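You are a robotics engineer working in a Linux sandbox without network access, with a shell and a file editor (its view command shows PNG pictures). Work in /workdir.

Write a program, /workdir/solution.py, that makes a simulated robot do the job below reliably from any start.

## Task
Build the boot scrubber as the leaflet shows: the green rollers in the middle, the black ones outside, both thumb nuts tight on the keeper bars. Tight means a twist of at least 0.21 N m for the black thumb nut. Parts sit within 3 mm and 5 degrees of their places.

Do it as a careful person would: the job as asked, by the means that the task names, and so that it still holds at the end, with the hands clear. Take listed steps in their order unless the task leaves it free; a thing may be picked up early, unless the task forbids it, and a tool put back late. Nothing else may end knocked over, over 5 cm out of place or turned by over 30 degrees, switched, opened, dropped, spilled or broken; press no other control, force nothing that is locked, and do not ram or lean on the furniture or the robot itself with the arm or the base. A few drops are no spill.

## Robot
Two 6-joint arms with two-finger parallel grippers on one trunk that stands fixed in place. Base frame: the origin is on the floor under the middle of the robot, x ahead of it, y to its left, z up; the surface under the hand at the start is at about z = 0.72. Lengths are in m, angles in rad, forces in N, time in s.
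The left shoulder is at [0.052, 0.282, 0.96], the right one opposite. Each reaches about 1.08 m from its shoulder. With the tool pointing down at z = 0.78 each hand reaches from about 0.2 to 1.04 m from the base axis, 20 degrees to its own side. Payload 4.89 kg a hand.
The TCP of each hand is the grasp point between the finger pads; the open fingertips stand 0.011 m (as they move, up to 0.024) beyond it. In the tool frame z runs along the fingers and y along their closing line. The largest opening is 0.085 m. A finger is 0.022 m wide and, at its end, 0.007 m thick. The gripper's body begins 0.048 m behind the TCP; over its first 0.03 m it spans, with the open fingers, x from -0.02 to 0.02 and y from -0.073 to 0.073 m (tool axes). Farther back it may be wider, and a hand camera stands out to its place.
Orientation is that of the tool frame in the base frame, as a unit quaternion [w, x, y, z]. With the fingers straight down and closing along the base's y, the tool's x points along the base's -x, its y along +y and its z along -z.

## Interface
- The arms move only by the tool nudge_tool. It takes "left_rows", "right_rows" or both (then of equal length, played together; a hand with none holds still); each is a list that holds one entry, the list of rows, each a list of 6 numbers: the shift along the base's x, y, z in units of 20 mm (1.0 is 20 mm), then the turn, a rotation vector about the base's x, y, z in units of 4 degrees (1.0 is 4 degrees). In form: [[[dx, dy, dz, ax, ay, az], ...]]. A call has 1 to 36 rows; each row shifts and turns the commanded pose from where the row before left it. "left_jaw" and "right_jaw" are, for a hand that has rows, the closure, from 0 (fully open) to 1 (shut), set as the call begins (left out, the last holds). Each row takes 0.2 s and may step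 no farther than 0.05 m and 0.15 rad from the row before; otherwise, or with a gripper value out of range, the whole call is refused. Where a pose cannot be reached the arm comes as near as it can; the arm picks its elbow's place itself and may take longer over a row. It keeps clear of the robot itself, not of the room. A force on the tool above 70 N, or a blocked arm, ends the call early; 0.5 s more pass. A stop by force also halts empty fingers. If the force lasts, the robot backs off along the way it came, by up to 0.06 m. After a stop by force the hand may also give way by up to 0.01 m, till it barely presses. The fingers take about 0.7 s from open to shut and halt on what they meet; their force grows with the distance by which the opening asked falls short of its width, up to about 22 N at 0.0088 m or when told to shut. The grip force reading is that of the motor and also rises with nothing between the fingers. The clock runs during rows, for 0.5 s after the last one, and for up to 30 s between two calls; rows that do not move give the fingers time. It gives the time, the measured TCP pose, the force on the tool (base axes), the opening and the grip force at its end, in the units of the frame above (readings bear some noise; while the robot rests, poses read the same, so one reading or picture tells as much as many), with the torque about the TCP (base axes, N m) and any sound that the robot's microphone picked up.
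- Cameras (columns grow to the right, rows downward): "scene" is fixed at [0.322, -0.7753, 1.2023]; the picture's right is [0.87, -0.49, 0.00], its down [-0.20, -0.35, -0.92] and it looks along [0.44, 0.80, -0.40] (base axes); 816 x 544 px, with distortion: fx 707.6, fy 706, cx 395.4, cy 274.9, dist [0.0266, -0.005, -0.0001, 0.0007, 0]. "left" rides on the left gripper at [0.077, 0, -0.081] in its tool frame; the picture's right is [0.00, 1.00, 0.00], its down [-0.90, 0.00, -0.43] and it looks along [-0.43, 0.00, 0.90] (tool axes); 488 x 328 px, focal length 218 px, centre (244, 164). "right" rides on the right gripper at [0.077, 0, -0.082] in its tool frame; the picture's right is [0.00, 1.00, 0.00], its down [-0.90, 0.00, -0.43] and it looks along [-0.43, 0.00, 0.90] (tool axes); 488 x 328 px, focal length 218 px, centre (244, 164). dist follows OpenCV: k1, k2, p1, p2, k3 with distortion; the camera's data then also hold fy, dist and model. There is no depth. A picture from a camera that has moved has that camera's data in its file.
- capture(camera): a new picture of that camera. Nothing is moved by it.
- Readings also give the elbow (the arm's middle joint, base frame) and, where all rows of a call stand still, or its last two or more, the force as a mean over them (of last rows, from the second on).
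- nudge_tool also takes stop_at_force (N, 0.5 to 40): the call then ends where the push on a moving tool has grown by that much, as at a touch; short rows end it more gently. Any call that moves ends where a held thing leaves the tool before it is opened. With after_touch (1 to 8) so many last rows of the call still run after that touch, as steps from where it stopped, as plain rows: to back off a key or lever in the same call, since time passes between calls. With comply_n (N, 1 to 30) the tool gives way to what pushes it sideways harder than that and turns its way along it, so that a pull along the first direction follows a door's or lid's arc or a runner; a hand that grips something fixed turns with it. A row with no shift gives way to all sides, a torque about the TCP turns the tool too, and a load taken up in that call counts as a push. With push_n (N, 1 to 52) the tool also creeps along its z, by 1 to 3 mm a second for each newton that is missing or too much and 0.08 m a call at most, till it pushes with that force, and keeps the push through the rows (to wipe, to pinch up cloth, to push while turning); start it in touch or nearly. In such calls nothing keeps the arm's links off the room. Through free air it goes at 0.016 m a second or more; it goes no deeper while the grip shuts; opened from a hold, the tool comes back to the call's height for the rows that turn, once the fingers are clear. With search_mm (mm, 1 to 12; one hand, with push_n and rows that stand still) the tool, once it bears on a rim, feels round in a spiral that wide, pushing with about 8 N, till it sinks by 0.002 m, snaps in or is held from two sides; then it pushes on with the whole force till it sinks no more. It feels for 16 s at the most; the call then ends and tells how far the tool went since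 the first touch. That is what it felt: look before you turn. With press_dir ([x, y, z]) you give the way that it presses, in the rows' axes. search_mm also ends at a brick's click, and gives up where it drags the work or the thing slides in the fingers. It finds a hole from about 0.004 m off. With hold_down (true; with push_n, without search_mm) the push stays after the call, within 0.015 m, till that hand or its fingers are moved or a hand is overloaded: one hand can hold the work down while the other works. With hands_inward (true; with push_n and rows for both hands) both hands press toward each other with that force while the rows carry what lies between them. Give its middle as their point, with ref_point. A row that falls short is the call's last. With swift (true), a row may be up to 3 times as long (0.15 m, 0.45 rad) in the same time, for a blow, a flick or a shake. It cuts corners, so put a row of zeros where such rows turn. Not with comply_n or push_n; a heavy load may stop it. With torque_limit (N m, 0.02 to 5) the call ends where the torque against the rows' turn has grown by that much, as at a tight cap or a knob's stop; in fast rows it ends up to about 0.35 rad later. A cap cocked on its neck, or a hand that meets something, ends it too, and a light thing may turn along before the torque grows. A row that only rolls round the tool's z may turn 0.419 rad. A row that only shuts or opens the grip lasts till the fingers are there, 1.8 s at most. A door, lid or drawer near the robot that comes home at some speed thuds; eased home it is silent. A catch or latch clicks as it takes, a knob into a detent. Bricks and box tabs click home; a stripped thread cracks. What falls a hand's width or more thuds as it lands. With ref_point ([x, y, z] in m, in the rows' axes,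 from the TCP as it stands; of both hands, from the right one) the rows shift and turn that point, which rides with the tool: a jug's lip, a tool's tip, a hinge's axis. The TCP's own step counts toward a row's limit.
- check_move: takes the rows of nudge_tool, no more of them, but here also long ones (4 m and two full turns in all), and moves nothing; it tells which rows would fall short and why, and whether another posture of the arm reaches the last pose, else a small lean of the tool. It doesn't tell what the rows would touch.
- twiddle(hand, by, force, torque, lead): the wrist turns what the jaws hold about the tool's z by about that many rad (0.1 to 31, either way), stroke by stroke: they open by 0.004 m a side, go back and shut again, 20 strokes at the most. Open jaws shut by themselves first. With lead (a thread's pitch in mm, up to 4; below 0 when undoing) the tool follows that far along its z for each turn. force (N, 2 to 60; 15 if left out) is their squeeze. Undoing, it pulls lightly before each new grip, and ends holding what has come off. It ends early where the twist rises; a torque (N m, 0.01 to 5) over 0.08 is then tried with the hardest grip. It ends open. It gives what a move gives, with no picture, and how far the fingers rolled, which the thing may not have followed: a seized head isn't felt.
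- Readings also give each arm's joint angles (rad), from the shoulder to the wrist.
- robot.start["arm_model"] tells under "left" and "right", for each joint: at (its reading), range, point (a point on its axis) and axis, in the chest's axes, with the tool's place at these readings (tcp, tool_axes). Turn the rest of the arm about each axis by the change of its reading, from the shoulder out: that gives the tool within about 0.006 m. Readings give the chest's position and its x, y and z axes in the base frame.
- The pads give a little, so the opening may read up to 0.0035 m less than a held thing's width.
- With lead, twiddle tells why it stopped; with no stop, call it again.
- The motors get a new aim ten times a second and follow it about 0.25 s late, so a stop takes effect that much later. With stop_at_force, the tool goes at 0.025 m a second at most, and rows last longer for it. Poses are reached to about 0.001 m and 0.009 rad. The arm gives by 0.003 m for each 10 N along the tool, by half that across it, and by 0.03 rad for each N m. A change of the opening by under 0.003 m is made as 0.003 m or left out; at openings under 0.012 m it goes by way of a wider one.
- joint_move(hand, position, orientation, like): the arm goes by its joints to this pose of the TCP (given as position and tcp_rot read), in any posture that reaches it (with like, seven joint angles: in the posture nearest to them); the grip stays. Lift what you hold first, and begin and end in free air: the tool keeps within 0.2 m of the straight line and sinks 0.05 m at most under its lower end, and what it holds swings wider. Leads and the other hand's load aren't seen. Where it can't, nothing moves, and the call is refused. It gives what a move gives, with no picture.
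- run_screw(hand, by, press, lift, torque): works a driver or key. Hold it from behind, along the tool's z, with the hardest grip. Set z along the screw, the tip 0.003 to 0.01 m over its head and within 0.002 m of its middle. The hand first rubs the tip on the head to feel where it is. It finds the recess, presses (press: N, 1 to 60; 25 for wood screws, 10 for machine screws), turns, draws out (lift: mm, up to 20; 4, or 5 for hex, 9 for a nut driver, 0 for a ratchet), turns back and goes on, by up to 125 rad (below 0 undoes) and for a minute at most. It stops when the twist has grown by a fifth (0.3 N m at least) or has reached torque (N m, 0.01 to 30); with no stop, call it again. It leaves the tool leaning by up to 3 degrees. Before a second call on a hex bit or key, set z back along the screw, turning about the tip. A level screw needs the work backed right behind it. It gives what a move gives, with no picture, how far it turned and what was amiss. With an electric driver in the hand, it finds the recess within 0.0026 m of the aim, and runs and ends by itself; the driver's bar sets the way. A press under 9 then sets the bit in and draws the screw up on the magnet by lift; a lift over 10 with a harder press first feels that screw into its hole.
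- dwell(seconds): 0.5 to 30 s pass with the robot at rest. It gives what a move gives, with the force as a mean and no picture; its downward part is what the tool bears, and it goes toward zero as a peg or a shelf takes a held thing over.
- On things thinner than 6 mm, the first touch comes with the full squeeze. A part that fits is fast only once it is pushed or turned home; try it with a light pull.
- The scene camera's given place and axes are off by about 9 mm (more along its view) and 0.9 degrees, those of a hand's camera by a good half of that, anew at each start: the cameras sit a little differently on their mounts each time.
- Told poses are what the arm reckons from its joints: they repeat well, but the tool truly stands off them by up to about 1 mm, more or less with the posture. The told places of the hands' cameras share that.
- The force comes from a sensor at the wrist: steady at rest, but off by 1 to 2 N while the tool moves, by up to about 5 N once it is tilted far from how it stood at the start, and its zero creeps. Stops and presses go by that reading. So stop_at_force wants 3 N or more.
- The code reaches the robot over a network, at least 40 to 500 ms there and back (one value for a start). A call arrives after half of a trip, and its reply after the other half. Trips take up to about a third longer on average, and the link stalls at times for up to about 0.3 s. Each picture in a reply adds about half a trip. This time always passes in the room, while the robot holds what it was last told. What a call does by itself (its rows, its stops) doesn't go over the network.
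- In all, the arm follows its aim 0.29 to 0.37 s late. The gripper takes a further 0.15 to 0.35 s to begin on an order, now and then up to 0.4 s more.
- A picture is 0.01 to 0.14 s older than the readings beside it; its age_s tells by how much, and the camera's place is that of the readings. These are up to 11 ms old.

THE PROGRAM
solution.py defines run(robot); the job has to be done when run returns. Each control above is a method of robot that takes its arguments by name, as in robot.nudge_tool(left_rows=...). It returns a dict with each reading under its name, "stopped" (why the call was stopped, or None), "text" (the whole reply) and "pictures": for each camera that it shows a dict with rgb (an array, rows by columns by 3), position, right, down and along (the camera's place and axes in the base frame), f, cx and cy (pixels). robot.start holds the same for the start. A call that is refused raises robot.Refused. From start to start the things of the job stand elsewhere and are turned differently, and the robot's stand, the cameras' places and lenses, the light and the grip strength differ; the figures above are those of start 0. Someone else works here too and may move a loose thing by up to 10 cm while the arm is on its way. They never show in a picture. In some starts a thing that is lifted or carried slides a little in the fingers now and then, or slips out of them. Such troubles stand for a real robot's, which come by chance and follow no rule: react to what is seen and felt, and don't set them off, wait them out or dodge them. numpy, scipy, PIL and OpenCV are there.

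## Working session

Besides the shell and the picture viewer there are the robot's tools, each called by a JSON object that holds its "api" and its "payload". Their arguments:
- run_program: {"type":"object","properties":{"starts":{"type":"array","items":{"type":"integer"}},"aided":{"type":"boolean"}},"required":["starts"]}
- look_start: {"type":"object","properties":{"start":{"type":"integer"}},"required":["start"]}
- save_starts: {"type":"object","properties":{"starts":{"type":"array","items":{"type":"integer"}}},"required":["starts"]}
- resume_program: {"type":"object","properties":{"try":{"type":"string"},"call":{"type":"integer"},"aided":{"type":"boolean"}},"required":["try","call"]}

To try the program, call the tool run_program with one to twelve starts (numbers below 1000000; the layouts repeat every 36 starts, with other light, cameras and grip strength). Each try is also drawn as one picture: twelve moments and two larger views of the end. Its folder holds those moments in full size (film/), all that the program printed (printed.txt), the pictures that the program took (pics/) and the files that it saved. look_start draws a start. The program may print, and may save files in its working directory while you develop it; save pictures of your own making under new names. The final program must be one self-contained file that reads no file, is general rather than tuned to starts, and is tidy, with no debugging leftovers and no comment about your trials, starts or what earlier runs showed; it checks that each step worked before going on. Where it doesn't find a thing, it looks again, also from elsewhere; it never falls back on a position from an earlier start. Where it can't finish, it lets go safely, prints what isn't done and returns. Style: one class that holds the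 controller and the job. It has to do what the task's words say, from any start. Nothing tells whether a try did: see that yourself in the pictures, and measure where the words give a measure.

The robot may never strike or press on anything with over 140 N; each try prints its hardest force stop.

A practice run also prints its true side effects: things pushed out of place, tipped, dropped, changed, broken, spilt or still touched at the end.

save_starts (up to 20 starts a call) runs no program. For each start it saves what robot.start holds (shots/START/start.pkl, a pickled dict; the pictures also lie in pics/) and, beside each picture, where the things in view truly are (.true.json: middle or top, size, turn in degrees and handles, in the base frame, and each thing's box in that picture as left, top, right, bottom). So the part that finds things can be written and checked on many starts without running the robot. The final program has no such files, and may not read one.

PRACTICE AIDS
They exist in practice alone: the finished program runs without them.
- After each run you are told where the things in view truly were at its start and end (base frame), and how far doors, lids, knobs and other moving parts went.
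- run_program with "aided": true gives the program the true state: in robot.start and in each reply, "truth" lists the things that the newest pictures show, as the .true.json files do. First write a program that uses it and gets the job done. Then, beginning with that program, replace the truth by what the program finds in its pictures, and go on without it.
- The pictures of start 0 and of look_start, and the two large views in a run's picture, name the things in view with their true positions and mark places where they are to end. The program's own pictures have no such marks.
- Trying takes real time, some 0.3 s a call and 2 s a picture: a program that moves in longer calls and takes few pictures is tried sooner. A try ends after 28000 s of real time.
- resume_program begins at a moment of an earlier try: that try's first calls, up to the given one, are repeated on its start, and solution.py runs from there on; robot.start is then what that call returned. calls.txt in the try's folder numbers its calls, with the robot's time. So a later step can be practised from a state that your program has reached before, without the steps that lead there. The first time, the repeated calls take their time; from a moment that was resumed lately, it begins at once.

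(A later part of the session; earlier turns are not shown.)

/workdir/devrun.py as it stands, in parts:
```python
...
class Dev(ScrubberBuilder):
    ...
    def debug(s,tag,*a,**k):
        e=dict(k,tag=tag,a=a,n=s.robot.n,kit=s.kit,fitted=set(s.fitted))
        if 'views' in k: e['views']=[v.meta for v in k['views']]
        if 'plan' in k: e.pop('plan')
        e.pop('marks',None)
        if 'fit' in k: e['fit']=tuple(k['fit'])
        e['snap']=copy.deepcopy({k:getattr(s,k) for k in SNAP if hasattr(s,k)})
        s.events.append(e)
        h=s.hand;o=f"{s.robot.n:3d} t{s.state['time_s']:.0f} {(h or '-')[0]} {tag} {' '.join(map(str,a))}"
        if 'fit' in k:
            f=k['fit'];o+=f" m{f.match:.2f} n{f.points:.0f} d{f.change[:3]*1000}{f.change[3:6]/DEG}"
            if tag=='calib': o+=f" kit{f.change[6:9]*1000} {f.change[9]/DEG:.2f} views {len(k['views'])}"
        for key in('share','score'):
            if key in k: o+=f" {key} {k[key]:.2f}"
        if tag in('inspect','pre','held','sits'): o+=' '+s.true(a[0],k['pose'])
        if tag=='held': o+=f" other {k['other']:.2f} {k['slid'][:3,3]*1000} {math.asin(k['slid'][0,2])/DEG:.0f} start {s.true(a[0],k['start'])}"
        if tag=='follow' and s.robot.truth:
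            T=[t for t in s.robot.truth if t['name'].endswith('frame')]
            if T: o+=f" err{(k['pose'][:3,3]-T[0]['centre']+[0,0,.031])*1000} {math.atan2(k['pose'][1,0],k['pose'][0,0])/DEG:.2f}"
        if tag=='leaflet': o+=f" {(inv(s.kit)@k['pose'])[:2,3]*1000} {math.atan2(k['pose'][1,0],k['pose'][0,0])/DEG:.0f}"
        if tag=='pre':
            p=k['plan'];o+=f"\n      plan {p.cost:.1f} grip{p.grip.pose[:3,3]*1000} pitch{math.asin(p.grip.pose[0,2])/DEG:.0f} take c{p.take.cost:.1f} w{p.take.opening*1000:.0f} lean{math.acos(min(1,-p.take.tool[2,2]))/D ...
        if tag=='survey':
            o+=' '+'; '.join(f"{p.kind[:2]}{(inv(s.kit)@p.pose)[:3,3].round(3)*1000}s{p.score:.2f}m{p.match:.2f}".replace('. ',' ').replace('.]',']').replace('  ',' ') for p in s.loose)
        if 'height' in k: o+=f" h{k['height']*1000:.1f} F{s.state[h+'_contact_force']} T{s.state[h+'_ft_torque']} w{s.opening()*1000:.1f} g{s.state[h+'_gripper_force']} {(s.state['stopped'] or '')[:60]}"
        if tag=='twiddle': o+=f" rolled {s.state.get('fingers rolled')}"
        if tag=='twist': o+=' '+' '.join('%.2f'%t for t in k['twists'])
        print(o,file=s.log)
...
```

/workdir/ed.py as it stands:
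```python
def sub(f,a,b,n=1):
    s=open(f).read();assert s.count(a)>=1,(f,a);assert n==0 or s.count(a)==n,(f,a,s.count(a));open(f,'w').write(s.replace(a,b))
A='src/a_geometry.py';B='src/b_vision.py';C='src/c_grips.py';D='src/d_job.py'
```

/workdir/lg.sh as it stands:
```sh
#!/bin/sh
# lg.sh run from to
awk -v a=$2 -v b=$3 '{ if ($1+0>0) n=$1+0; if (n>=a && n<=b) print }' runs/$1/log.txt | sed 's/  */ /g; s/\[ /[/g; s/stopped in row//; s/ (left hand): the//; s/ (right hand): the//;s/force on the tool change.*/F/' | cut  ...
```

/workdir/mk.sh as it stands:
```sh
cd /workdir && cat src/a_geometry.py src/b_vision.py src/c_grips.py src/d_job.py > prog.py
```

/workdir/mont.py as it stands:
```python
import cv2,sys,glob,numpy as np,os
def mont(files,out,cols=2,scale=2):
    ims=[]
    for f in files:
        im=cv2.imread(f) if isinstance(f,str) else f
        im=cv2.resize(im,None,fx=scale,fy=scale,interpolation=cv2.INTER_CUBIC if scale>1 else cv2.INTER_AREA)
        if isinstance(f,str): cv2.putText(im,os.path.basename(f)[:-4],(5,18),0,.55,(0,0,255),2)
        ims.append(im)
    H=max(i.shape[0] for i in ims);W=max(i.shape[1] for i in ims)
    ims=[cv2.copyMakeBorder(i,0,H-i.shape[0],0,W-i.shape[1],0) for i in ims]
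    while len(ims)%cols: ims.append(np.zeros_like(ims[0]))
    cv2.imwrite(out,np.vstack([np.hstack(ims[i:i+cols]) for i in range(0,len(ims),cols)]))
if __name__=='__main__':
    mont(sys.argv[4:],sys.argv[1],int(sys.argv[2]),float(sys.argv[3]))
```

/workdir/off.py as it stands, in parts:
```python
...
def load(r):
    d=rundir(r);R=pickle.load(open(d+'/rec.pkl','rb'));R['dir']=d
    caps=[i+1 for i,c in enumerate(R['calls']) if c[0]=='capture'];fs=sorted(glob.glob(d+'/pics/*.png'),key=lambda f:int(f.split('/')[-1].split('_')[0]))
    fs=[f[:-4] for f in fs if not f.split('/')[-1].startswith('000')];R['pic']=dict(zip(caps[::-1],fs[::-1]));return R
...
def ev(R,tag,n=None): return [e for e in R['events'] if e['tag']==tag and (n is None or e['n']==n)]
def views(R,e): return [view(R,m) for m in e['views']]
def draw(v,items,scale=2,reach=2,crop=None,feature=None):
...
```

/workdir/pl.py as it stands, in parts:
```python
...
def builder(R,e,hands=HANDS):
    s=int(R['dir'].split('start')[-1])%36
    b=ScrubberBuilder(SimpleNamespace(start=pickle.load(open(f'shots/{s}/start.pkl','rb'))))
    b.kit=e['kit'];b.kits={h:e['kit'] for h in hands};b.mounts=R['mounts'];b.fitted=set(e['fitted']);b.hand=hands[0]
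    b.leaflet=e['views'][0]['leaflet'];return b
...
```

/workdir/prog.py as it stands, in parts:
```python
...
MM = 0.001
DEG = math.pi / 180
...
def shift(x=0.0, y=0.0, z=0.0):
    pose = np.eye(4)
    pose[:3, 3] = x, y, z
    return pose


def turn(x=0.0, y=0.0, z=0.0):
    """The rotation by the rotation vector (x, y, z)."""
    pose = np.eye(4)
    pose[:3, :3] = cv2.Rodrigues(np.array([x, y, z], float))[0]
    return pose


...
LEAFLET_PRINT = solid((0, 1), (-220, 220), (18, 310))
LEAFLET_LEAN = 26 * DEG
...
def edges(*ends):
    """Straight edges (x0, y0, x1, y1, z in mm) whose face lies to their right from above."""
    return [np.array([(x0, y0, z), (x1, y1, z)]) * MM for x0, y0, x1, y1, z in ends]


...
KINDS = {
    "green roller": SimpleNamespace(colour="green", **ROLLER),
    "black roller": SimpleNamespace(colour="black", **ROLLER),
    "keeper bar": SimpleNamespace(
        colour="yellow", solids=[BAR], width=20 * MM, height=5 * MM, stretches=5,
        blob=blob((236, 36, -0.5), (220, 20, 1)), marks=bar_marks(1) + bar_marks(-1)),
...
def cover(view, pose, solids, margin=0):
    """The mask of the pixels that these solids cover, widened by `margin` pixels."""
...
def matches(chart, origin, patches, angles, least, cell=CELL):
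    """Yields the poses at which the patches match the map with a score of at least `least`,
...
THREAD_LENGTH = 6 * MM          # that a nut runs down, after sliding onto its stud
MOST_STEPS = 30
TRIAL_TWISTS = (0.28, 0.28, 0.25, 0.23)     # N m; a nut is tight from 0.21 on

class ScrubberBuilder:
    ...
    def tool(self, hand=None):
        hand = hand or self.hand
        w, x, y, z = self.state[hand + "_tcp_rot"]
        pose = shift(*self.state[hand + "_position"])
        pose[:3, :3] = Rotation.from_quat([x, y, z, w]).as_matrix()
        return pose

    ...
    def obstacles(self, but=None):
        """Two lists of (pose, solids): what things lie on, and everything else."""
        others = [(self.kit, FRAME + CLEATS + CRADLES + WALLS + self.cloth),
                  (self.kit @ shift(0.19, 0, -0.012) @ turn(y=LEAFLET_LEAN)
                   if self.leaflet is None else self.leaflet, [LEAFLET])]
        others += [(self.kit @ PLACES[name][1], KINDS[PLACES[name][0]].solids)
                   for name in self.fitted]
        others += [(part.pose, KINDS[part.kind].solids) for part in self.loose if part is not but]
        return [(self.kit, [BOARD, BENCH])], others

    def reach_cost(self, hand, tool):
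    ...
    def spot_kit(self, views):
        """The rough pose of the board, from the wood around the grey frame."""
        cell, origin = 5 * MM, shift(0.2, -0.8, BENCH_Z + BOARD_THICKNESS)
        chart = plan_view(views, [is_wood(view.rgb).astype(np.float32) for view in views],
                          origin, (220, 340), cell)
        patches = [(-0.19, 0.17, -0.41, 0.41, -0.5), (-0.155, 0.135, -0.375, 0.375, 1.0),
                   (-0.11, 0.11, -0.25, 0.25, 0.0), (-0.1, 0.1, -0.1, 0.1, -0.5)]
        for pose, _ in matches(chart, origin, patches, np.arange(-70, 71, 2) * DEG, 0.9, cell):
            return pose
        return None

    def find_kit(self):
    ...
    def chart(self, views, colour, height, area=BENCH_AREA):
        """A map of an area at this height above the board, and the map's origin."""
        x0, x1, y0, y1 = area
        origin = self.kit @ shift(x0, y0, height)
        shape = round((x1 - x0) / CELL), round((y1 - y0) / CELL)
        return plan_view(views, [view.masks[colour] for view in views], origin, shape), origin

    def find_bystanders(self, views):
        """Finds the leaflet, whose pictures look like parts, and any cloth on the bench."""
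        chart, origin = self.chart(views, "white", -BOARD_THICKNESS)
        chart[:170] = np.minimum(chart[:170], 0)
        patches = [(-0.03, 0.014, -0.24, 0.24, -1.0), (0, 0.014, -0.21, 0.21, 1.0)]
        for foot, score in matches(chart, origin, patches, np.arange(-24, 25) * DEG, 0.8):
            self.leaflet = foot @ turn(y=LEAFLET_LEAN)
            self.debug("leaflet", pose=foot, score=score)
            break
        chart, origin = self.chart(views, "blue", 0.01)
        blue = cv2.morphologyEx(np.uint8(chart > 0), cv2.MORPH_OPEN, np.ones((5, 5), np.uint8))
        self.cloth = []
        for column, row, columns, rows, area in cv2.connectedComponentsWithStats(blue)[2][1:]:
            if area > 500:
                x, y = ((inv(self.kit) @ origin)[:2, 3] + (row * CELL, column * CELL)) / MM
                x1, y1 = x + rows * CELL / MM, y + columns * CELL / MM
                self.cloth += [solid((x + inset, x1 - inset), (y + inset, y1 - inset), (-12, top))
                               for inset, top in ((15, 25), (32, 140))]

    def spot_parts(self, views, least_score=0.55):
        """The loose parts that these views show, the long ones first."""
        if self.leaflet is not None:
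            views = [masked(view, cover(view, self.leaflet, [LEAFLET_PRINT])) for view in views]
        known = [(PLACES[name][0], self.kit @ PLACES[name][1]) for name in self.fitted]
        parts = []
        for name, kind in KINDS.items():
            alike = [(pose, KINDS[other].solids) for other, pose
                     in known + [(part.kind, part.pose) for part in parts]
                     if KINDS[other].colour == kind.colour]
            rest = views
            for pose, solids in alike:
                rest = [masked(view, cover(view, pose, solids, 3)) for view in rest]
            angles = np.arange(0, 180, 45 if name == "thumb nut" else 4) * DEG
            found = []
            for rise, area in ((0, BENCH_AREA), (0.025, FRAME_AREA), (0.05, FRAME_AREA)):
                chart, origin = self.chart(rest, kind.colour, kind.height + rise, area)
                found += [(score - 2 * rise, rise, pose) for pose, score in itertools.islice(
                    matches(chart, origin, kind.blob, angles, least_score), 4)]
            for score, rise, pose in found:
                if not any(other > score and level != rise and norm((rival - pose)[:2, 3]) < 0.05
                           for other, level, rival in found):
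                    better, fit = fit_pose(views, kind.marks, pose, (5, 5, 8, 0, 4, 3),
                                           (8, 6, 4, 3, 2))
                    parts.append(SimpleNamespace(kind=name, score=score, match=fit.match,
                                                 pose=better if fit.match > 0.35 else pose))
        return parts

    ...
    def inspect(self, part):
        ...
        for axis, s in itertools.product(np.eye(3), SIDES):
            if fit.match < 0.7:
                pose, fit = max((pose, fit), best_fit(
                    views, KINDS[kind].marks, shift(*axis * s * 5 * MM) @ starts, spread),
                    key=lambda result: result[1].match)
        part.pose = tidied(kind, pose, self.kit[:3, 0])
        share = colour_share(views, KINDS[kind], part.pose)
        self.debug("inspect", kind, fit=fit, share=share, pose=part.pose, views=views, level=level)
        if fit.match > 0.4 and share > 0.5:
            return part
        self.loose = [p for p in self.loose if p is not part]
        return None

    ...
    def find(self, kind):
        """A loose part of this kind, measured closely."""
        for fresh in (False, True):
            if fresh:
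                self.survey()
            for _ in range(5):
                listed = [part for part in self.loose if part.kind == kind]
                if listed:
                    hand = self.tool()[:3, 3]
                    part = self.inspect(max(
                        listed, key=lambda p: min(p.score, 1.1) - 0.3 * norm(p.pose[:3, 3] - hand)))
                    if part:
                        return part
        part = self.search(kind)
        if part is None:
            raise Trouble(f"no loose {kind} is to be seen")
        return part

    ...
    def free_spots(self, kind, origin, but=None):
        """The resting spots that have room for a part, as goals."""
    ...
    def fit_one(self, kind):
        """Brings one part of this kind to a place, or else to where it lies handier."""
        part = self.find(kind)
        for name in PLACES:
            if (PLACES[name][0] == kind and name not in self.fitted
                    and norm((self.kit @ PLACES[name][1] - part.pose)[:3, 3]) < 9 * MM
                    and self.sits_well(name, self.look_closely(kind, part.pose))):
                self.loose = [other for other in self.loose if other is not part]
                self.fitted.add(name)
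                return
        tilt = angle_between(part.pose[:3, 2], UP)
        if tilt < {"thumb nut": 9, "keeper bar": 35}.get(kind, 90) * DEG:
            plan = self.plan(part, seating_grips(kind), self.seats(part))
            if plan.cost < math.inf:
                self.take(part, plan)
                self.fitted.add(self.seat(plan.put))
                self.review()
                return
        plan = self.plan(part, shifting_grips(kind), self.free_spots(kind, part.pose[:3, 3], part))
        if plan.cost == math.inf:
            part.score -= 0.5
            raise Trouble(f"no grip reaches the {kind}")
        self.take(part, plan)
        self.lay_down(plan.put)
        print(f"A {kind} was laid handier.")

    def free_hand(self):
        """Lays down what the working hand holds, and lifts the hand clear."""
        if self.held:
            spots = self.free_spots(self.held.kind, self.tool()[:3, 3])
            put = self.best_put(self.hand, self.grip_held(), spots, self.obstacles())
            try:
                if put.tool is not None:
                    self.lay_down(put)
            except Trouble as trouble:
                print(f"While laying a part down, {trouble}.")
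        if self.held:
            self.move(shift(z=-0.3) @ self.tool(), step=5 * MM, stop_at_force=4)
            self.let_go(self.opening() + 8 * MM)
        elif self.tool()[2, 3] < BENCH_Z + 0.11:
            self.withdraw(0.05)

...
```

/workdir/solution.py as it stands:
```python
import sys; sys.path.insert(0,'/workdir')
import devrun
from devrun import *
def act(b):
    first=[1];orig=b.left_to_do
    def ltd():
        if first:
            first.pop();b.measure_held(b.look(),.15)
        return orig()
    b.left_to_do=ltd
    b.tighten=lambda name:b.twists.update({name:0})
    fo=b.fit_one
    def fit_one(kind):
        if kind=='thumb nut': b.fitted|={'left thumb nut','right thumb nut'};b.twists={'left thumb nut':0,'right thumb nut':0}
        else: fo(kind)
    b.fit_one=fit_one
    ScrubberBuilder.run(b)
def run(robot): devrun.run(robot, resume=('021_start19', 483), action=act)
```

```bash
cd /workdir && cat > e5.py <<'E'
from ed import *
sub(D,'''        others += [(part.pose, KINDS[part.kind].solids) for part in self.loose if part is not but]
''','''        others += [(part.pose, KINDS[part.kind].solids) for part in self.loose
                   if part is not but and part.score > SURE_SCORE]
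''')
sub(D,'''MOST_STEPS = 30
''','''SURE_SCORE = 1.12               # of 2; below it, what looks like a part may be a shadow
MOST_STEPS = 30
''')
sub(D,'''        """The loose parts that these views show, the long ones first."""''','''        """The loose parts that these views show, scored by their colour and their edges."""''')
sub(D,'''                    parts.append(SimpleNamespace(kind=name, score=score, match=fit.match,
''','''                    parts.append(SimpleNamespace(kind=name, score=min(score, 1) + fit.match,
''')
sub(D,'min(p.score, 1.1) - 0.3','min(p.score, 1.5) - 0.3')
sub(D,'''            part.score -= 0.5
''','')
sub(D,'''        for foot, score in matches(chart, origin, patches, np.arange(-24, 25) * DEG, 0.8):
            self.leaflet = foot @ turn(y=LEAFLET_LEAN)
            self.debug("leaflet", pose=foot, score=score)
            break
''','''        foot, _ = next(matches(chart, origin, patches, np.arange(-24, 25) * DEG, 0.8), (None, 0))
        if foot is not None:
            self.leaflet = foot @ turn(y=LEAFLET_LEAN)
            self.debug("leaflet", pose=foot)
''')
sub(D,'''        for pose, _ in matches(chart, origin, patches, np.arange(-70, 71, 2) * DEG, 0.9, cell):
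            return pose
        return None
''','''        angles = np.arange(-70, 71, 2) * DEG
        return next(matches(chart, origin, patches, angles, 0.9, cell), (None, 0))[0]
''')
sub(D,'''            spots = self.free_spots(self.held.kind, self.tool()[:3, 3])
''','''            spots = [(cost + rise / MM, shift(z=rise) @ pose, note) for rise in (0, 12 * MM)
                     for cost, pose, note in self.free_spots(self.held.kind, self.tool()[:3, 3])]
''')
sub(D,'''        if fit.match > 0.4 and share > 0.5:
            return part
''','''        if fit.match > 0.4 and share > 0.5:
            part.score = 2.0
            return part
''')
sub('devrun.py','''s{p.score:.2f}m{p.match:.2f}"''','''s{p.score:.2f}"''')
E
python3 e5.py && sh mk.sh && printf "import sys; sys.path.insert(0,'/workdir')\nimport chaos\ndef run(robot): chaos.run(robot)\n" > solution.py; python3 -c "import chaos"; awk 'length>100{print FILENAME": "FNR}' src/*.py
```

```text
src/a_geometry.py: 179
src/c_grips.py: 61
```

{"api": "run_program", "payload": {"starts": [55,42,61,69], "aided": true}}

```text
start 55: the program ran to its end; ended at 2886 s after 1256 calls; force stops 0; side effects: none; picture: runs/025_start55/film.png
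truly, at the start (base frame, m): black brush roller middle [0.723, 0.106, 0.754], turned 0.0 degrees; green brush roller middle [0.723, 0.168, 0.754], turned 0.0 degrees; green brush roller middle [0.723, -0.226, 0.754], turned 0.0 degrees; black brush roller middle [0.723, -0.288, 0.754], turned 0.0 degrees; yellow keeper bar middle [0.723, 0.23, 0.738], turned -90.0 degrees; yellow keeper bar middle [0.723, -0.35, 0.738], turned -90.0 degrees; black thumb nut middle [0.88, 0.163, 0.728], turned 17.0 degrees; black thumb nut middle [0.78, -0.474, 0.728], turned 62.0 degrees; blue work t-shirt middle [0.805, 0.452, 0.774], its own corners (two of the hem, then the upper outer ends) [[0.844, 0.531, 0.722], [0.803, 0.488, 0.721], [0.751, 0.536, 0.746], [0.787, 0.53, 0.721]], the middle of its top edge [0.797, 0.436, 0.813], 10% lying open; boot scrubber frame middle [0.723, -0.06, 0.763], turned -90.0 degrees; boot scrubber kit board middle [0.713, -0.06, 0.739], turned -90.0 degrees
truly, at the end (base frame, m): black brush roller middle [0.638, -0.06, 0.763], turned -90.0 degrees; green brush roller middle [0.751, -0.06, 0.763], turned -90.0 degrees; green brush roller middle [0.695, -0.061, 0.763], turned 90.0 degrees; black brush roller middle [0.806, -0.061, 0.763], turned 90.0 degrees; yellow keeper bar middle [0.722, 0.04, 0.774], turned -90.0 degrees; yellow keeper bar middle [0.723, -0.16, 0.774], turned -90.0 degrees; black thumb nut middle [0.722, 0.04, 0.788], turned 39.0 degrees; black thumb nut middle [0.723, -0.16, 0.788], turned 81.0 degrees
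['351 >> Trying again: the keeper bar slipped out of the fingers.', '623 >> Trying again: no grip reaches the thumb nut.', '697 >> Trying again: no grip reaches the thumb nut.', '784 >> Trying again: no grip reaches the thumb nut.', '816 >> Trying again: no grip reaches the thumb nut.', '848 >> Trying again: no grip reaches the thumb nut.', '880 >> Trying again: no grip reaches the thumb nut.'] 8 {'r': 0.28, 'l': 0.28}

start 42: the program ran to its end; ended at 1951 s after 817 calls; force stops 0; side effects: none; picture: runs/025_start42/film.png
truly, at the start (base frame, m): black brush roller middle [0.773, 0.106, 0.754], turned 0.0 degrees; green brush roller middle [0.773, 0.168, 0.754], turned 0.0 degrees; green brush roller middle [0.773, -0.226, 0.754], turned 0.0 degrees; black brush roller middle [0.773, -0.288, 0.754], turned 0.0 degrees; yellow keeper bar middle [0.773, 0.23, 0.738], turned -90.0 degrees; yellow keeper bar middle [0.75, -0.349, 0.738], turned -86.0 degrees; black thumb nut middle [0.691, 0.272, 0.74], turned 128.0 degrees; black thumb nut middle [0.813, -0.456, 0.728], turned -7.0 degrees; boot scrubber frame middle [0.773, -0.06, 0.763], turned -90.0 degrees; boot scrubber kit board middle [0.763, -0.06, 0.739], turned -90.0 degrees
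truly, at the end (base frame, m): black brush roller middle [0.689, -0.06, 0.763], turned 90.0 degrees; green brush roller middle [0.745, -0.06, 0.763], turned 90.0 degrees; green brush roller middle [0.801, -0.061, 0.763], turned 90.0 degrees; black brush roller middle [0.858, -0.061, 0.763], turned 90.0 degrees; yellow keeper bar middle [0.773, 0.04, 0.774], turned -90.0 degrees; yellow keeper bar middle [0.773, -0.161, 0.774], turned -90.0 degrees; black thumb nut middle [0.773, 0.04, 0.788], turned -9.0 degrees; black thumb nut middle [0.773, -0.16, 0.788], turned 54.0 degrees
['305 >> Trying again: the keeper bar slipped out of the fingers.', '457 >> Trying again: the keeper bar slipped out of the fingers.', '529 >> Trying again: the thumb nut slipped out of the fingers.', '565 >> Trying again: the thumb nut no longer lies where it was.', '695 >> A thumb nut was laid handier.', '817 >> Built; both thumb nuts bore 0.28 N m.'] 8 {'l': 0.28, 'r': 0.28}

start 61: the program ran to its end; ended at 4375 s after 1941 calls; force stops 0; side effects: none; picture: runs/025_start61/film.png
truly, at the start (base frame, m): black brush roller middle [0.823, 0.206, 0.754], turned 0.0 degrees; green brush roller middle [0.823, 0.268, 0.754], turned 0.0 degrees; green brush roller middle [0.823, -0.126, 0.754], turned 0.0 degrees; black brush roller middle [0.823, -0.188, 0.754], turned 0.0 degrees; yellow keeper bar middle [0.823, 0.33, 0.738], turned -90.0 degrees; yellow keeper bar middle [0.823, -0.25, 0.738], turned -90.0 degrees; black thumb nut middle [0.81, 0.401, 0.74], turned 159.0 degrees; black thumb nut middle [0.841, -0.3, 0.74], turned 27.0 degrees; boot scrubber frame middle [0.823, 0.04, 0.763], turned -90.0 degrees; boot scrubber kit board middle [0.813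, 0.04, 0.739], turned -90.0 degrees
truly, at the end (base frame, m): black brush roller middle [0.739, 0.039, 0.763], turned -90.0 degrees; green brush roller middle [0.851, 0.04, 0.763], turned 90.0 degrees; green brush roller middle [0.795, 0.039, 0.763], turned 90.0 degrees; black brush roller middle [0.907, 0.041, 0.763], turned -90.0 degrees; yellow keeper bar middle [0.823, 0.14, 0.774], turned -90.0 degrees; yellow keeper bar middle [0.823, -0.061, 0.774], turned -90.0 degrees; black thumb nut middle [0.832, 0.18, 0.74], turned 178.0 degrees; black thumb nut middle [0.823, -0.06, 0.788], turned -23.0 degrees
['427 >> Trying again: the keeper bar slipped out of the fingers.', '501 >> Trying again: the fingers did not close on the thumb nut.', '731 >> Trying again: no grip reaches the thumb nut.', '766 >> Trying again: no grip reaches the thumb nut.', '811 >> Trying again: no grip reaches the thumb nut.', '843 >> Trying again: no hand can look at the thumb nut.', '892 >> Trying again: no grip reaches the thumb nut.'] 7 {'r': 0.28}

start 69: the program ran to its end; ended at 1406 s after 538 calls; force stops 0; side effects: none; picture: runs/025_start69/film.png
truly, at the start (base frame, m): black brush roller middle [0.823, 0.206, 0.754], turned 0.0 degrees; green brush roller middle [0.823, 0.268, 0.754], turned 0.0 degrees; green brush roller middle [0.823, -0.126, 0.754], turned 0.0 degrees; black brush roller middle [0.823, -0.188, 0.754], turned 0.0 degrees; yellow keeper bar middle [0.806, 0.372, 0.738], turned -58.0 degrees; yellow keeper bar middle [0.823, -0.25, 0.738], turned -90.0 degrees; black thumb nut middle [0.936, 0.402, 0.74], turned -20.0 degrees; black thumb nut middle [0.839, -0.355, 0.728], turned 38.0 degrees; boot scrubber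 frame middle [0.823, 0.04, 0.763], turned -90.0 degrees; boot scrubber kit board middle [0.813, 0.04, 0.739], turned -90.0 degrees; blue work t-shirt middle [0.905, 0.552, 0.774], its own corners (two of the hem, then the upper outer ends) [[0.944, 0.631, 0.722], [0.903, 0.587, 0.721], [0.851, 0.636, 0.746], [0.887, 0.63, 0.721]], the middle of its top edge [0.897, 0.536, 0.813], 10% lying open
truly, at the end (base frame, m): black brush roller middle [0.738, 0.04, 0.763], turned -90.0 degrees; green brush roller middle [0.794, 0.04, 0.763], turned -90.0 degrees; green brush roller middle [0.851, 0.04, 0.763], turned 90.0 degrees; black brush roller middle [0.907, 0.04, 0.763], turned -90.0 degrees; yellow keeper bar middle [0.822, 0.139, 0.774], turned -90.0 degrees; yellow keeper bar middle [0.822, -0.06, 0.774], turned -90.0 degrees; black thumb nut middle [0.823, 0.14, 0.788], turned -76.0 degrees; black thumb nut middle [0.823, -0.06, 0.788], turned 122.0 degrees
['538 >> Built; both thumb nuts bore 0.28 N m.'] 8 {'l': 0.28, 'r': 0.28}
```

```bash
cd /workdir && sh lg.sh 025_start61 640 900 200 | grep -v 'sits\|follow\|leaflet'; echo; sh lg.sh 025_start55 560 1256 200 | grep -v 'sits\|follow\|leaflet\|survey' | head -60
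```

```text
653 t1320 l survey th[36 -163 11]s1.83; th[219 -102 11]s1.44; th[221 -72 6]s1.34; th[9 141 6]s1.12
663 t1349 r inspect thumb nut m0.92 n139 d[-0. 0. 0.][1.6 -0.9 0. ] share 0.92 err[-0.3 0.6 1.3] tilt 1/0
666 t1359 r pre thumb nut m0.97 n41 d[-0.5 -0.1 0. ][0. -0. 0.] share 0.90 err[-0.7 0.5 1.4] tilt 1/0
 plan 0.3 grip[0. 0. 17.9] pitch0 take c0.1 w44 lean1 put c0.2 w37 lean0 right thumb nut
673 t1372 r held thumb nut m0.95 n35 d[0.7 0.1 0.4][0. -0.2 -0. ] err[-0.3 -0.4 1.2] tilt 0/1 other 0.96 [0.6 0.2 0.5] -0 start err[-1. -0.7 0.8] tilt 0/1
678 t1378 r entry right thumb nut
679 t1381 r insert thumb nut h0.6 F[-0.7, -1.3, 0.7] T[0.21, 0.06, -0.03] w27.2 g34.6  9 F
679 t1381 r seated right thumb nut
693 t1478 r twiddle right thumb nut h2.4 F[0.5, 0.3, 0.2] T[-0.03, 0.1, -0.01] w42.0 g0.1 rolled 18.675
694 t1542 r twiddle right thumb nut h0.4 F[0.6, 0.7, -0.2] T[-0.08, 0.11, -0.02] w41.5 g0.0 rolled 15.708
695 t1579 r twiddle right thumb nut h-0.0 F[0.7, 0.3, 0.2] T[-0.02, 0.09, -0.02] w42.0 g0.0 the twist at the wrist rose to the torque asked for rolled 3.508
698 t1585 r bears 0.28 h1.3 F[-0.2, 0.3, 0.1] T[0.11, 0.08, -0.12] w26.7 g35.0  5 torque grew by the amount
731 t1656 l inspect thumb nut m0.94 n145 d[0. -0. 0.][-0.1 -0.1 0. ] share 0.98 err[-0.2 -0.1 1.1] tilt 179/180
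731 >> Trying again: no grip reaches the thumb nut.
754 t1704 r survey th[10 140 7]s1.13; th[-48 130 55]s0.73
766 t1734 l inspect thumb nut m0.94 n144 d[-0. -0. 0.][0. -0. 0.] share 0.97 err[-0.2 0.1 1.1] tilt 179/180
766 >> Trying again: no grip reaches the thumb nut.
789 t1782 r survey th[219 -103 10]s1.40; th[221 -71 5]s1.34; th[10 141 7]s1.11
811 t1832 l inspect thumb nut m0.94 n143 d[0. 0. 0.][0. -0.1 0. ] share 0.97 err[-0.1 -0.1 1.2] tilt 179/180
811 >> Trying again: no grip reaches the thumb nut.
834 t1879 r survey th[222 -101 7]s1.40; th[220 -73 8]s1.29; th[343 -77 11]s1.38; th[342 -47 11]s1.33; th[6 144 55]s0.84
843 >> Trying again: no hand can look at the thumb nut.
866 t1944 l survey th[224 -99 4]s1.38; th[221 -70 6]s1.36; th[9 141 6]s1.14
892 t2012 l inspect thumb nut m0.94 n145 d[0. -0. 0.][-0. 0. 0.] share 0.97 err[-0.1 -0. 1.3] tilt 179/180
892 >> Trying again: no grip reaches the thumb nut.

581 t1155 r inspect thumb nut m0.92 n144 d[-0. -0. 0.][0.2 -0.2 0. ] share 0.93 err[0.5 -0.4 1. ] tilt 1/0
584 t1162 r pre thumb nut m0.98 n41 d[-0.2 0.3 0.1][-0. -0. -0.] share 0.89 err[0.3 -0.1 1.1] tilt 1/0
 plan 1.0 grip[0. 0. 17.9] pitch0 take c0.0 w44 lean1 put c1.0 w37 lean0 right thumb nut
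592 DROP nut [45.9 -267.1 102.2]
592 >> Trying again: chaos.
623 t1235 l inspect thumb nut m0.98 n145 d[-0. 0. 0.][-0. 0. 0.] share 0.95 err[-0.4 0.1 1.1] tilt 180/180
623 >> Trying again: no grip reaches the thumb nut.
655 t1301 r inspect thumb nut m0.95 n146 d[-0. -0. 0.1][1.2 -0.5 0. ] share 0.90 err[0.9 0.5 0.9] tilt 2/0
658 t1309 r pre thumb nut m0.98 n41 d[-0.1 0.1 -0. ][-0. -0. 0.] share 0.83 err[0.8 0.6 0.9] tilt 2/0
 plan 0.6 grip[0. 0. 17.9] pitch0 take c0.0 w44 lean2 put c0.6 w37 lean0 right thumb nut
666 DROP nut [40.5 -167.8 101.6]
666 >> Trying again: chaos.
697 t1381 l inspect thumb nut m0.98 n144 d[-0. -0. 0.][-0. -0. 0.] share 0.95 err[-0.2 0.1 0.6] tilt 179/180
697 >> Trying again: no grip reaches the thumb nut.
729 t1447 r inspect thumb nut m0.92 n145 d[-0. 0. 0.][0.4 -2.8 0. ] share 0.87 err[1. 0.5 1.1] tilt 1/0
732 t1455 r pre thumb nut m0.98 n41 d[-0.4 0.2 -0. ][-0. -0. 0.] share 0.91 err[0.6 0.6 1.1] tilt 1/0
 plan 0.3 grip[0. 0. 17.9] pitch0 take c0.0 w44 lean1 put c0.3 w37 lean0 right thumb nut
739 t1467 r held thumb nut m0.94 n39 d[0.4 0.2 0.4][0. -0.3 0. ] err[0.7 0.2 0.8] tilt 0/3 other 0.94 [0.4 0.3 0.4] -0 start err[0.4 -0.1 0.4] tilt 0/3
744 t1474 r entry right thumb nut
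745 t1477 r insert thumb nut h0.5 F[0.4, -0.5, 1.1] T[0.07, -0.09, 0.0] w28.1 g29.6  11 F
745 t1477 r seated right thumb nut
759 t1570 r twiddle right thumb nut h0.7 F[-0.2, -0.3, 0.5] T[0.03, -0.06, 0.01] w41.3 g0.0 rolled 18.151
760 t1636 r twiddle right thumb nut h-1.3 F[0.0, -0.3, 0.5] T[0.02, -0.01, 0.02] w41.3 g0.1 rolled 15.708
761 t1672 r twiddle right thumb nut h-1.6 F[-0.5, -0.2, 0.5] T[0.02, -0.07, 0.01] w41.3 g0.2 the twist at the wrist rose to the torque asked for rolled 3.944
764 t1677 r bears 0.28 h0.9 F[0.4, -0.2, 0.7] T[-0.01, 0.06, -0.17] w27.7 g29.4  3 torque grew by the amount
784 t1718 r inspect thumb nut m0.96 n143 d[0. 0. 0.][0. 0.1 0. ] share 0.96 err[0.8 0.2 1.3] tilt 179/180
784 >> Trying again: no grip reaches the thumb nut.
816 t1785 l inspect thumb nut m0.97 n146 d[-0. 0. 0.][-0. -0.1 0. ] share 0.95 err[-0.3 0.2 1. ] tilt 179/180
816 >> Trying again: no grip reaches the thumb nut.
848 t1854 r inspect thumb nut m0.96 n140 d[0. -0. 0.][0.1 0.1 0. ] share 0.95 err[0.9 0.2 1.2] tilt 179/180
848 >> Trying again: no grip reaches the thumb nut.
880 t1920 l inspect thumb nut m0.98 n145 d[-0. 0. -0.][-0. -0. 0.] share 0.95 err[-0.3 0.2 0.9] tilt 179/180
880 >> Trying again: no grip reaches the thumb nut.
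912 t1989 r inspect thumb nut m0.95 n139 d[0. -0. 0.][0.1 0.1 0. ] share 0.96 err[0.9 0.2 1.1] tilt 179/180
912 >> Trying again: no grip reaches the thumb nut.
944 t2056 l inspect thumb nut m0.98 n146 d[0. 0. 0.][0. 0. 0.] share 0.95 err[-0.3 0.1 1. ] tilt 179/180
944 >> Trying again: no grip reaches the thumb nut.
976 t2127 r inspect thumb nut m0.95 n144 d[-0. -0. -0.][0. 0.1 0. ] share 0.96 err[0.9 0.1 1.3] tilt 179/180
976 >> Trying again: no grip reaches the thumb nut.
1008 t2193 l inspect thumb nut m0.98 n145 d[-0. -0. -0.][-0. 0. 0.] share 0.95 err[-0.1 0.2 0.7] tilt 179/180
1008 >> Trying again: no grip reaches the thumb nut.
1040 t2262 r inspect thumb nut m0.95 n141 d[0. -0. -0.][0. 0.1 0. ] share 0.95 err[0.9 0.2 1.3] tilt 179/180
1040 >> Trying again: no grip reaches the thumb nut.
1072 t2328 l inspect thumb nut m0.96 n145 d[0. -0. -0.][-0. -0. 0.] share 0.95 err[-0.3 0.2 0.9] tilt 180/180
1072 >> Trying again: no grip reaches the thumb nut.
1104 t2397 r inspect thumb nut m0.95 n144 d[0. -0. 0.][0.1 -0. 0. ] share 0.96 err[0.9 0.4 1.2] tilt 180/180
1104 >> Trying again: no grip reaches the thumb nut.
1136 t2462 l inspect thumb nut m0.98 n145 d[0. -0. 0.][0.1 0. 0. ] share 0.95 err[-0.5 0.2 0.8] tilt 180/180
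1136 >> Trying again: no grip reaches the thumb nut.
1168 t2531 r inspect thumb nut m0.94 n144 d[0. 0. 0.][0. 0.1 0. ] share 0.96 err[0.8 0.3 1.7] tilt 179/180
1172 t2545 l pre thumb nut m0.85 n33 d[-1.3 -0.9 0.7][0. -0. -0.] share 0.88 err[-0.5 1.2 1. ] tilt 179/180
 plan 57.4 grip[16.2 0. -16.2] pitch-45 take c17.6 w44 lean44 put c35.3 w37 lean45 None
1180 >> A thumb nut was laid handier.
1189 t2585 l inspect thumb nut m0.93 n105 d[-0.1 0. 0. ][-0.3 -0.2 0. ] share 0.85 err[-0.4 0.2 1.2] tilt 91/90
1192 t2596 l pre thumb nut m0.97 n31 d[0.4 0.2 -0. ][0. -0. 0.] share 0.85 err[-0.2 0.1 0.7] tilt 91/90
 plan 12.4 grip[-16.7 0. 11.7] pitch55 take c3.6 w44 lean36 put c7.9 w37 lean43 None
1200 >> A thumb nut was laid handier.
1209 t2636 l inspect thumb nut m0.97 n141 d[-0. 0. -0.][-0.6 -2.5 0. ] share 0.87 err[-0.3 0.6 0.9] tilt 3/0
1212 t2644 l pre thumb nut m0.98 n36 d[-0. -0.2 -0. ][-0. -0. 0.] share 0.85 err[-0.3 0.4 0.8] tilt 3/0
 plan 0.4 grip[0. 0. 17.9] pitch0 take c0.0 w44 lean3 put c0.3 w37 lean0 left thumb nut
```

```bash
cd /workdir && cat pl.py; cat > t1.py <<'E'
from off import *
ims=[]
for run,n in(('025_start61',731),('025_start55',623),('025_start55',784)):
    R=load(run);e=[e for e in ev(R,'inspect') if e['n']<=n][-1];M=KINDS['thumb nut'].marks
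    ims+=[draw(v,[(M,e['pose'])],scale=3,crop=(e['pose'][:3,3],170,130)) for v in views(R,e)]
mont(ims,'v1.png',3,1)
E
python3 t1.py
```

```text
from off import *
def builder(R,e,hands=HANDS):
    s=int(R['dir'].split('start')[-1])%36
    b=ScrubberBuilder(SimpleNamespace(start=pickle.load(open(f'shots/{s}/start.pkl','rb'))))
    b.kit=e['kit'];b.kits={h:e['kit'] for h in hands};b.mounts=R['mounts'];b.fitted=set(e['fitted']);b.hand=hands[0]
    b.leaflet=e['views'][0]['leaflet'];return b
def show(p):
    if p.cost==math.inf: return 'none'
    return f"{p.hand} {p.cost:.1f} grip{p.grip.pose[:3,3]*1000} w{p.grip.width*1000:.0f} pitch{math.asin(p.grip.pose[0,2])/DEG:.0f} take c{p.take.cost:.1f} w{p.take.opening*1000:.0f} z{p.take.tool[:3,2]/DEG} put c{p.put.cost:.1f} w{p.put.opening*1000:.0f} lean{math.acos(min(1,-p.put.tool[2,2]))/DEG:.0f} {p.put.note[1]}"
```

View /workdir/v1.png

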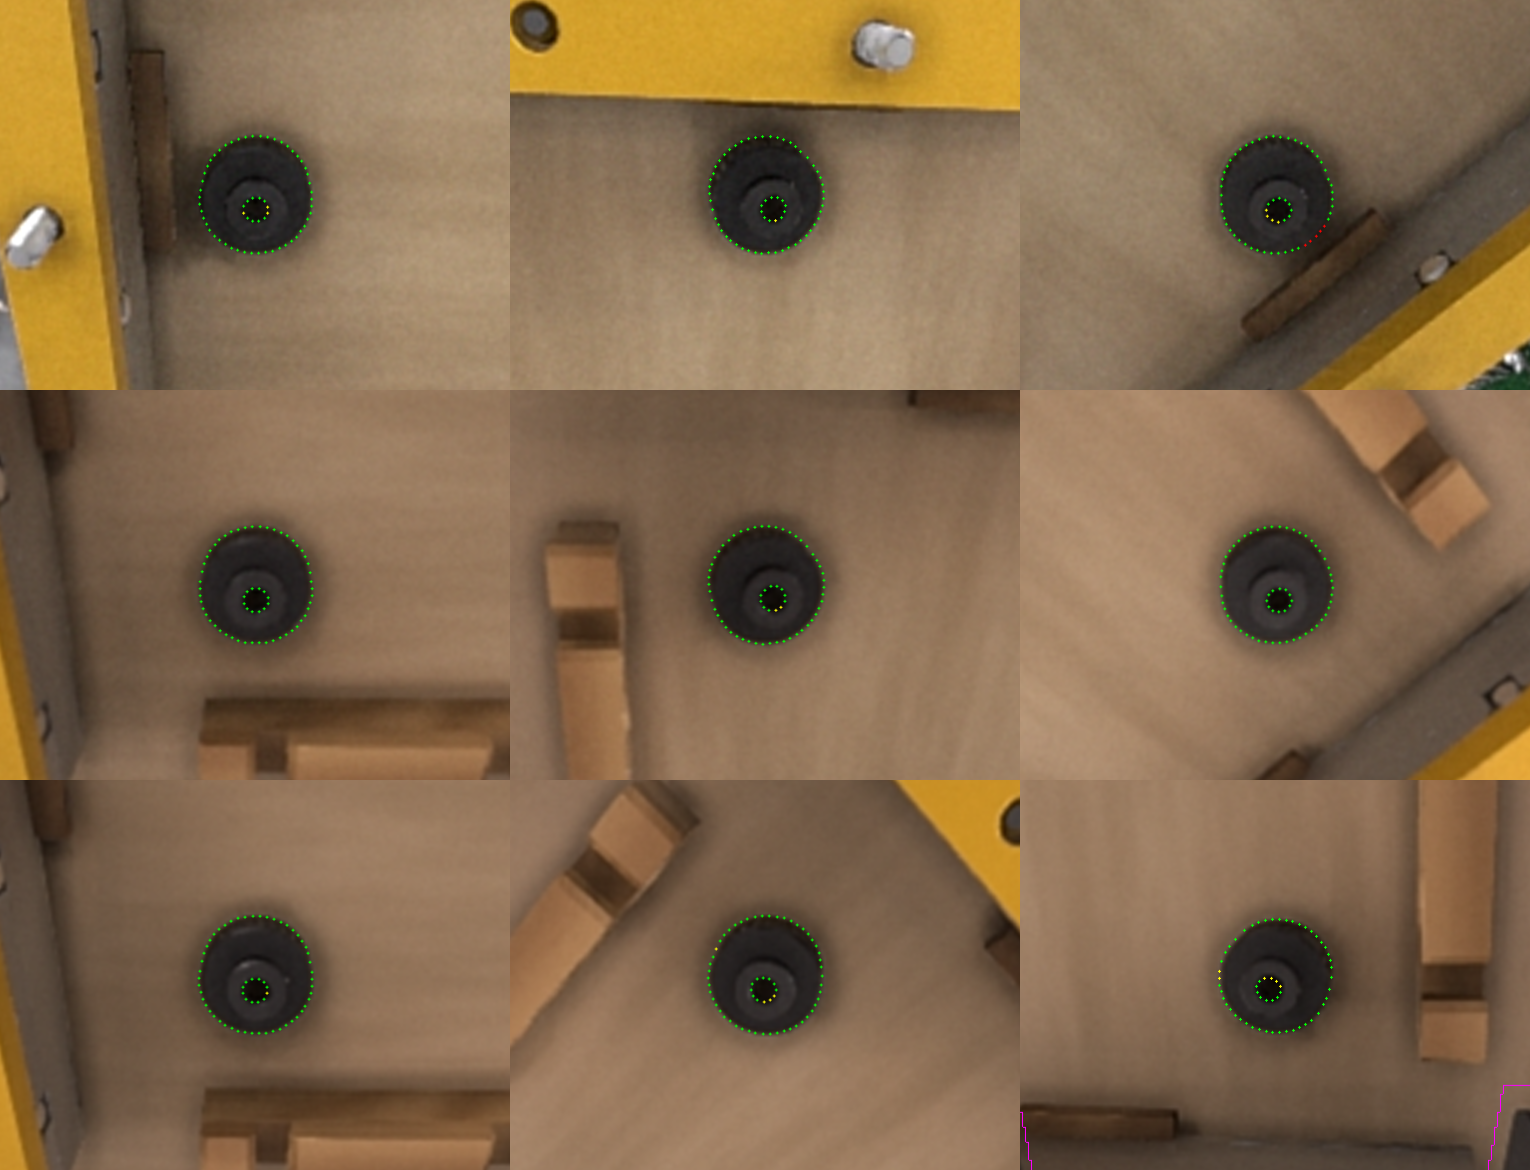

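```bash
cd /workdir && grep -h leaflet runs/025_start61/log.txt | head -12; grep -c leaflet runs/025_start*/log.txt;  grep -c survey runs/025_start*/log.txt; for d in runs/019* runs/020* runs/022*; do echo $d $(grep -m1 leaflet $d/log.txt | cut -d' ' -f4-); done | sed 's/runs.//; s/leaflet//' | paste - - -; cat > t1.py <<'E'
from off import *
R=load('025_start61');e=ev(R,'survey',834)[0]
for m in e['views']: m['leaflet']=None
vs=views(R,e);L=e['snap']['leaflet'];ims=[]
for v in vs:
    if L is not None: v.free=v.free*~cover(v,L,[LEAFLET_PRINT])
    ims.append(draw(v,[],scale=1.5))
mont(ims,'v1.png',2,1)
E
python3 t1.py
```

```text
 61 t103 r leaflet  [ 198.   42.] 3
100 t181 l leaflet  [ 198.   42.] 3
139 t260 r leaflet  [ 202.   42.] 1
265 t535 r leaflet  [ 204.   42.] 1
340 t688 r leaflet  [ 206.   42.] 1
379 t765 l leaflet  [ 204.   44.] 1
450 t909 l leaflet  [ 208.   44.] 1
524 t1062 l leaflet  [ 210.   42.] 2
568 t1146 r leaflet  [ 212.   42.] 2
610 t1229 l leaflet  [ 208.   44.] 1
653 t1320 l leaflet  [ 212.   44.] 3
754 t1704 r leaflet  [ 210.   42.] 1
runs/025_start42/log.txt:11
runs/025_start55/log.txt:24
runs/025_start61/log.txt:38
runs/025_start69/log.txt:5
runs/025_start42/log.txt:11
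runs/025_start55/log.txt:24
runs/025_start61/log.txt:38
runs/025_start69/log.txt:5
019_start11 r  score 1.70 [258. -16.] -3	019_start13 r  score 1.80 [256. -18.] -2	019_start2 r  score 1.45 [ 254. 58.] -2
019_start22 r  score 1.68 [ 258. 18.] 2	019_start24 r  score 1.42 [ 210. 50.] -6	019_start30 r  score 1.61 [ 234. 12.] -2
019_start32 r  score 1.69 [210. -28.] 3	019_start35 r  score 1.68 [ 270. 50.] 0	019_start4 r  score 1.39 [ 196. 74.] -11
019_start7 r  score 1.54 [210. -40.] -5	020_start10 r  score 1.68 [260. -12.] -3	020_start22 r  score 1.65 [ 258. 22.] 1
020_start24 r  score 1.43 [ 210. 50.] -6	020_start3 r  score 1.48 [ 242. 38.] -9	020_start5 r  score 1.68 [238. -56.] 2
020_start6 r  score 1.62 [ 214. 30.] 13	020_start8 r  score 1.59 [ 224. 50.] 4	020_start9 r  score 1.76 [256. -24.] 3
022_start21 r  score 1.46 [216. -30.] -11	022_start25 r  score 1.64 [ 198. 42.] 3	022_start26 r  score 1.73 [250. -40.] 1
022_start27 r  score 1.70 [246. -50.] 3	022_start28 r  score 1.62 [ 216. 56.] 2	022_start29 r  score 1.50 [ 226. 38.] -10
022_start33 r  score 1.59 [226. -14.] -3		
```

View /workdir/v1.png

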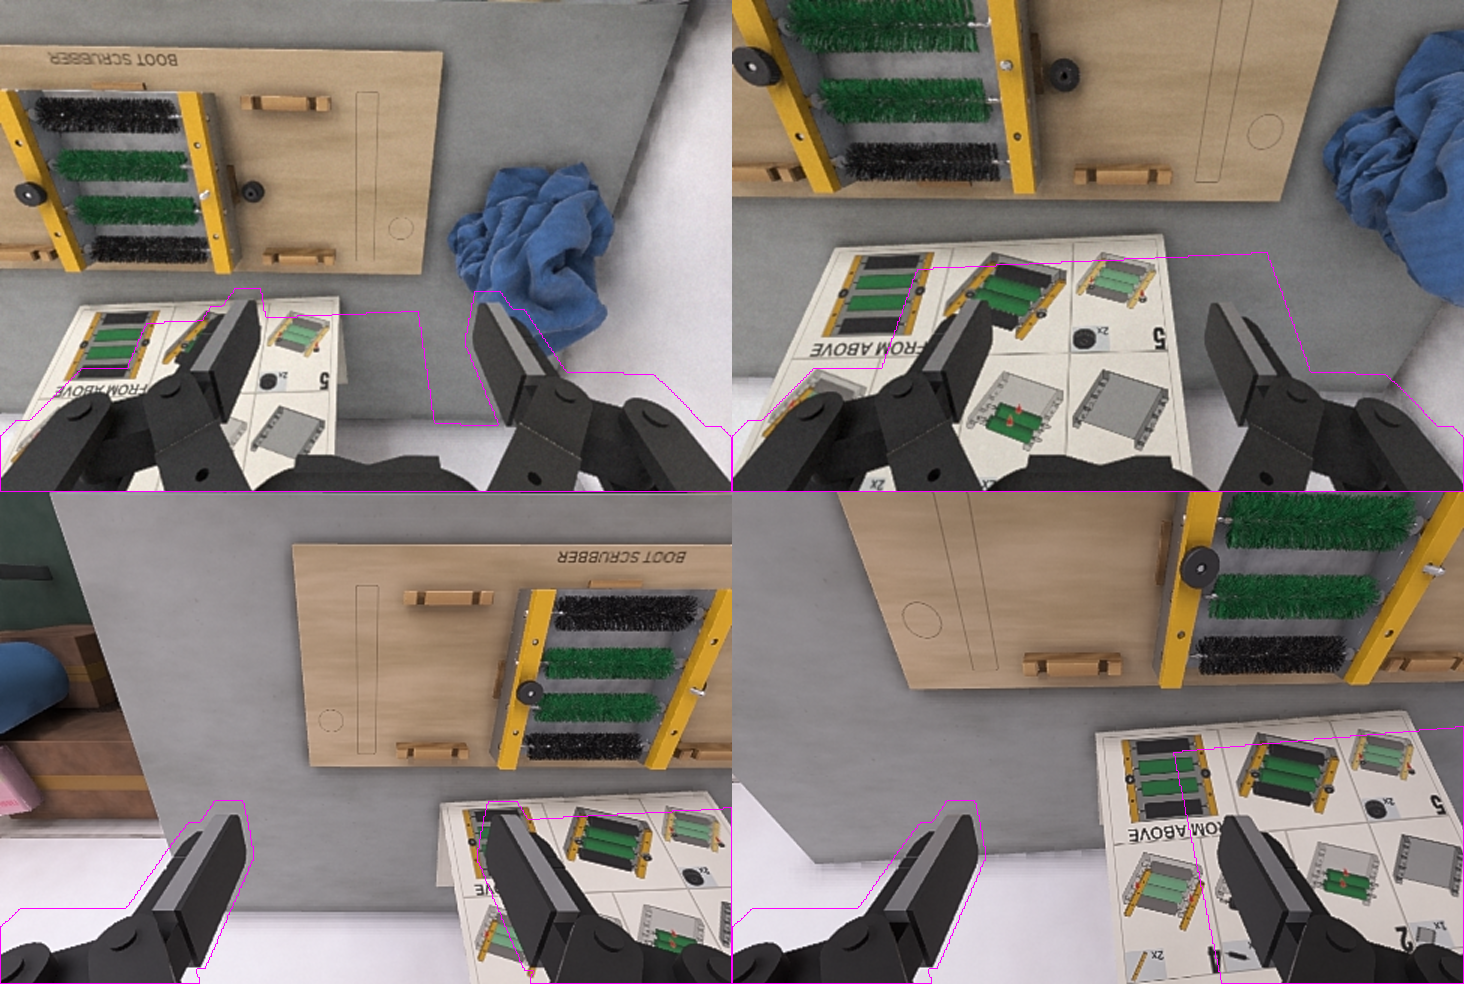

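```bash
cd /workdir && grep -h leaflet runs/025_start61/log.txt | awk '{print $1,$5,$6,$7,$8}' | tr -d '[]' | paste -s -d'|'; for s in 42 55 69; do grep -h leaflet runs/025_start$s/log.txt | awk '{print $2,$5,$6,$7,$8}' | tr -d '[]' | paste -s -d'|'; done; cat > t1.py <<'E'
from pl import *
R=load('025_start61');ims=[]
for n in(61,834):
    e=ev(R,'survey',n)[0]
    for m in e['views']: m['leaflet']=None
    vs=views(R,e);b=builder(R,e)
    c,o=b.chart(vs,'white',-BOARD_THICKNESS);ims.append(cv2.cvtColor(((c+1)*127).astype('u1'),8))
fs=sorted(glob.glob('runs/025_start61/film/*.png'));a=cv2.imread(fs[0]);z=cv2.imread(fs[-1]);print(a.shape)
ims+=[a,z,cv2.addWeighted(a,.5,z,.5,0)]
a=cv2.imread(sorted(glob.glob('runs/022_start25/film/*.png'))[0]);z=cv2.imread(sorted(glob.glob('runs/022_start25/film/*.png'))[-1]);ims+=[cv2.addWeighted(a,.5,z,.5,0)]
mont(ims,'v1.png',2,1)
E
python3 t1.py
```

```text
61  198. 42. 3|100  198. 42. 3|139  202. 42. 1|265  204. 42. 1|340  206. 42. 1|379  204. 44. 1|450  208. 44. 1|524  210. 42. 2|568  212. 42. 2|610  208. 44. 1|653  212. 44. 3|754  210. 42. 1|789  214. 42. 3|834  208. 154. 4|866  212. 44. 3|915  214. 42. 3|962  214. 42. 3|1007  214. 42. 3|1054  208. 154. 4|1086  214. 44. 4|1134  210. 42. 1|1169  214. 42. 3|1216  214. 42. 3|1263  208. 152. 4|1326  208. 152. 4|1358  212. 44. 3|1404  208. 154. 4|1436  212. 44. 3|1484  208. 154. 4|1516  212. 44. 3|1564  214. 42. 3|1611  214. 42. 3|1660  210. 42. 1|1695  214. 42. 3|1742  208. 154. 4|1857  216. 38. 2|1892  218. 36. 2|1927  216. 38. 2
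t98  214. 30. 14|t191  214. 30. 13|t273  218. 32. 11|t644  220. 30. 11|t722  220. 30. 11|t800  220. 30. 11|t949  220. 32. 11|t1100  222. 30. 11|t1172  222. 28. 11|t1258  220. 32. 11|t1345  220. 32. 11
t96 212. -46. -8 |t171 214. -48. -8 |t247 214. -46. -9 |t610 218. -48. -10 |t753 220. -48. -10 |t827 218. -46. -10 |t901 218. -48. -10 |t1134 220. -50. -10 |t1214 222. -48. -11 |t1281 220. -48. -10 |t1360 222. -46. -10 |t1427 220. -48. -10 |t1764 222. -48. -10 |t1830 220. -48. -10 |t1899 222. -50. -11 |t1965 222. -46. -11 |t2034 222. -48. -11 |t2103 220. -50. -10 |t2171 222. -48. -11 |t2238 220. -48. -10 |t2306 222. -48. -11 |t2373 220. -48. -10 |t2441 222. -48. -11 |t2508 220. -50. -10 
t104 224. -12. -3 |t184 224. -14. -3 |t266 226. -14. -4 |t716 232. -14. -5 |t796 232. -14. -5 
(400, 640, 3)
```

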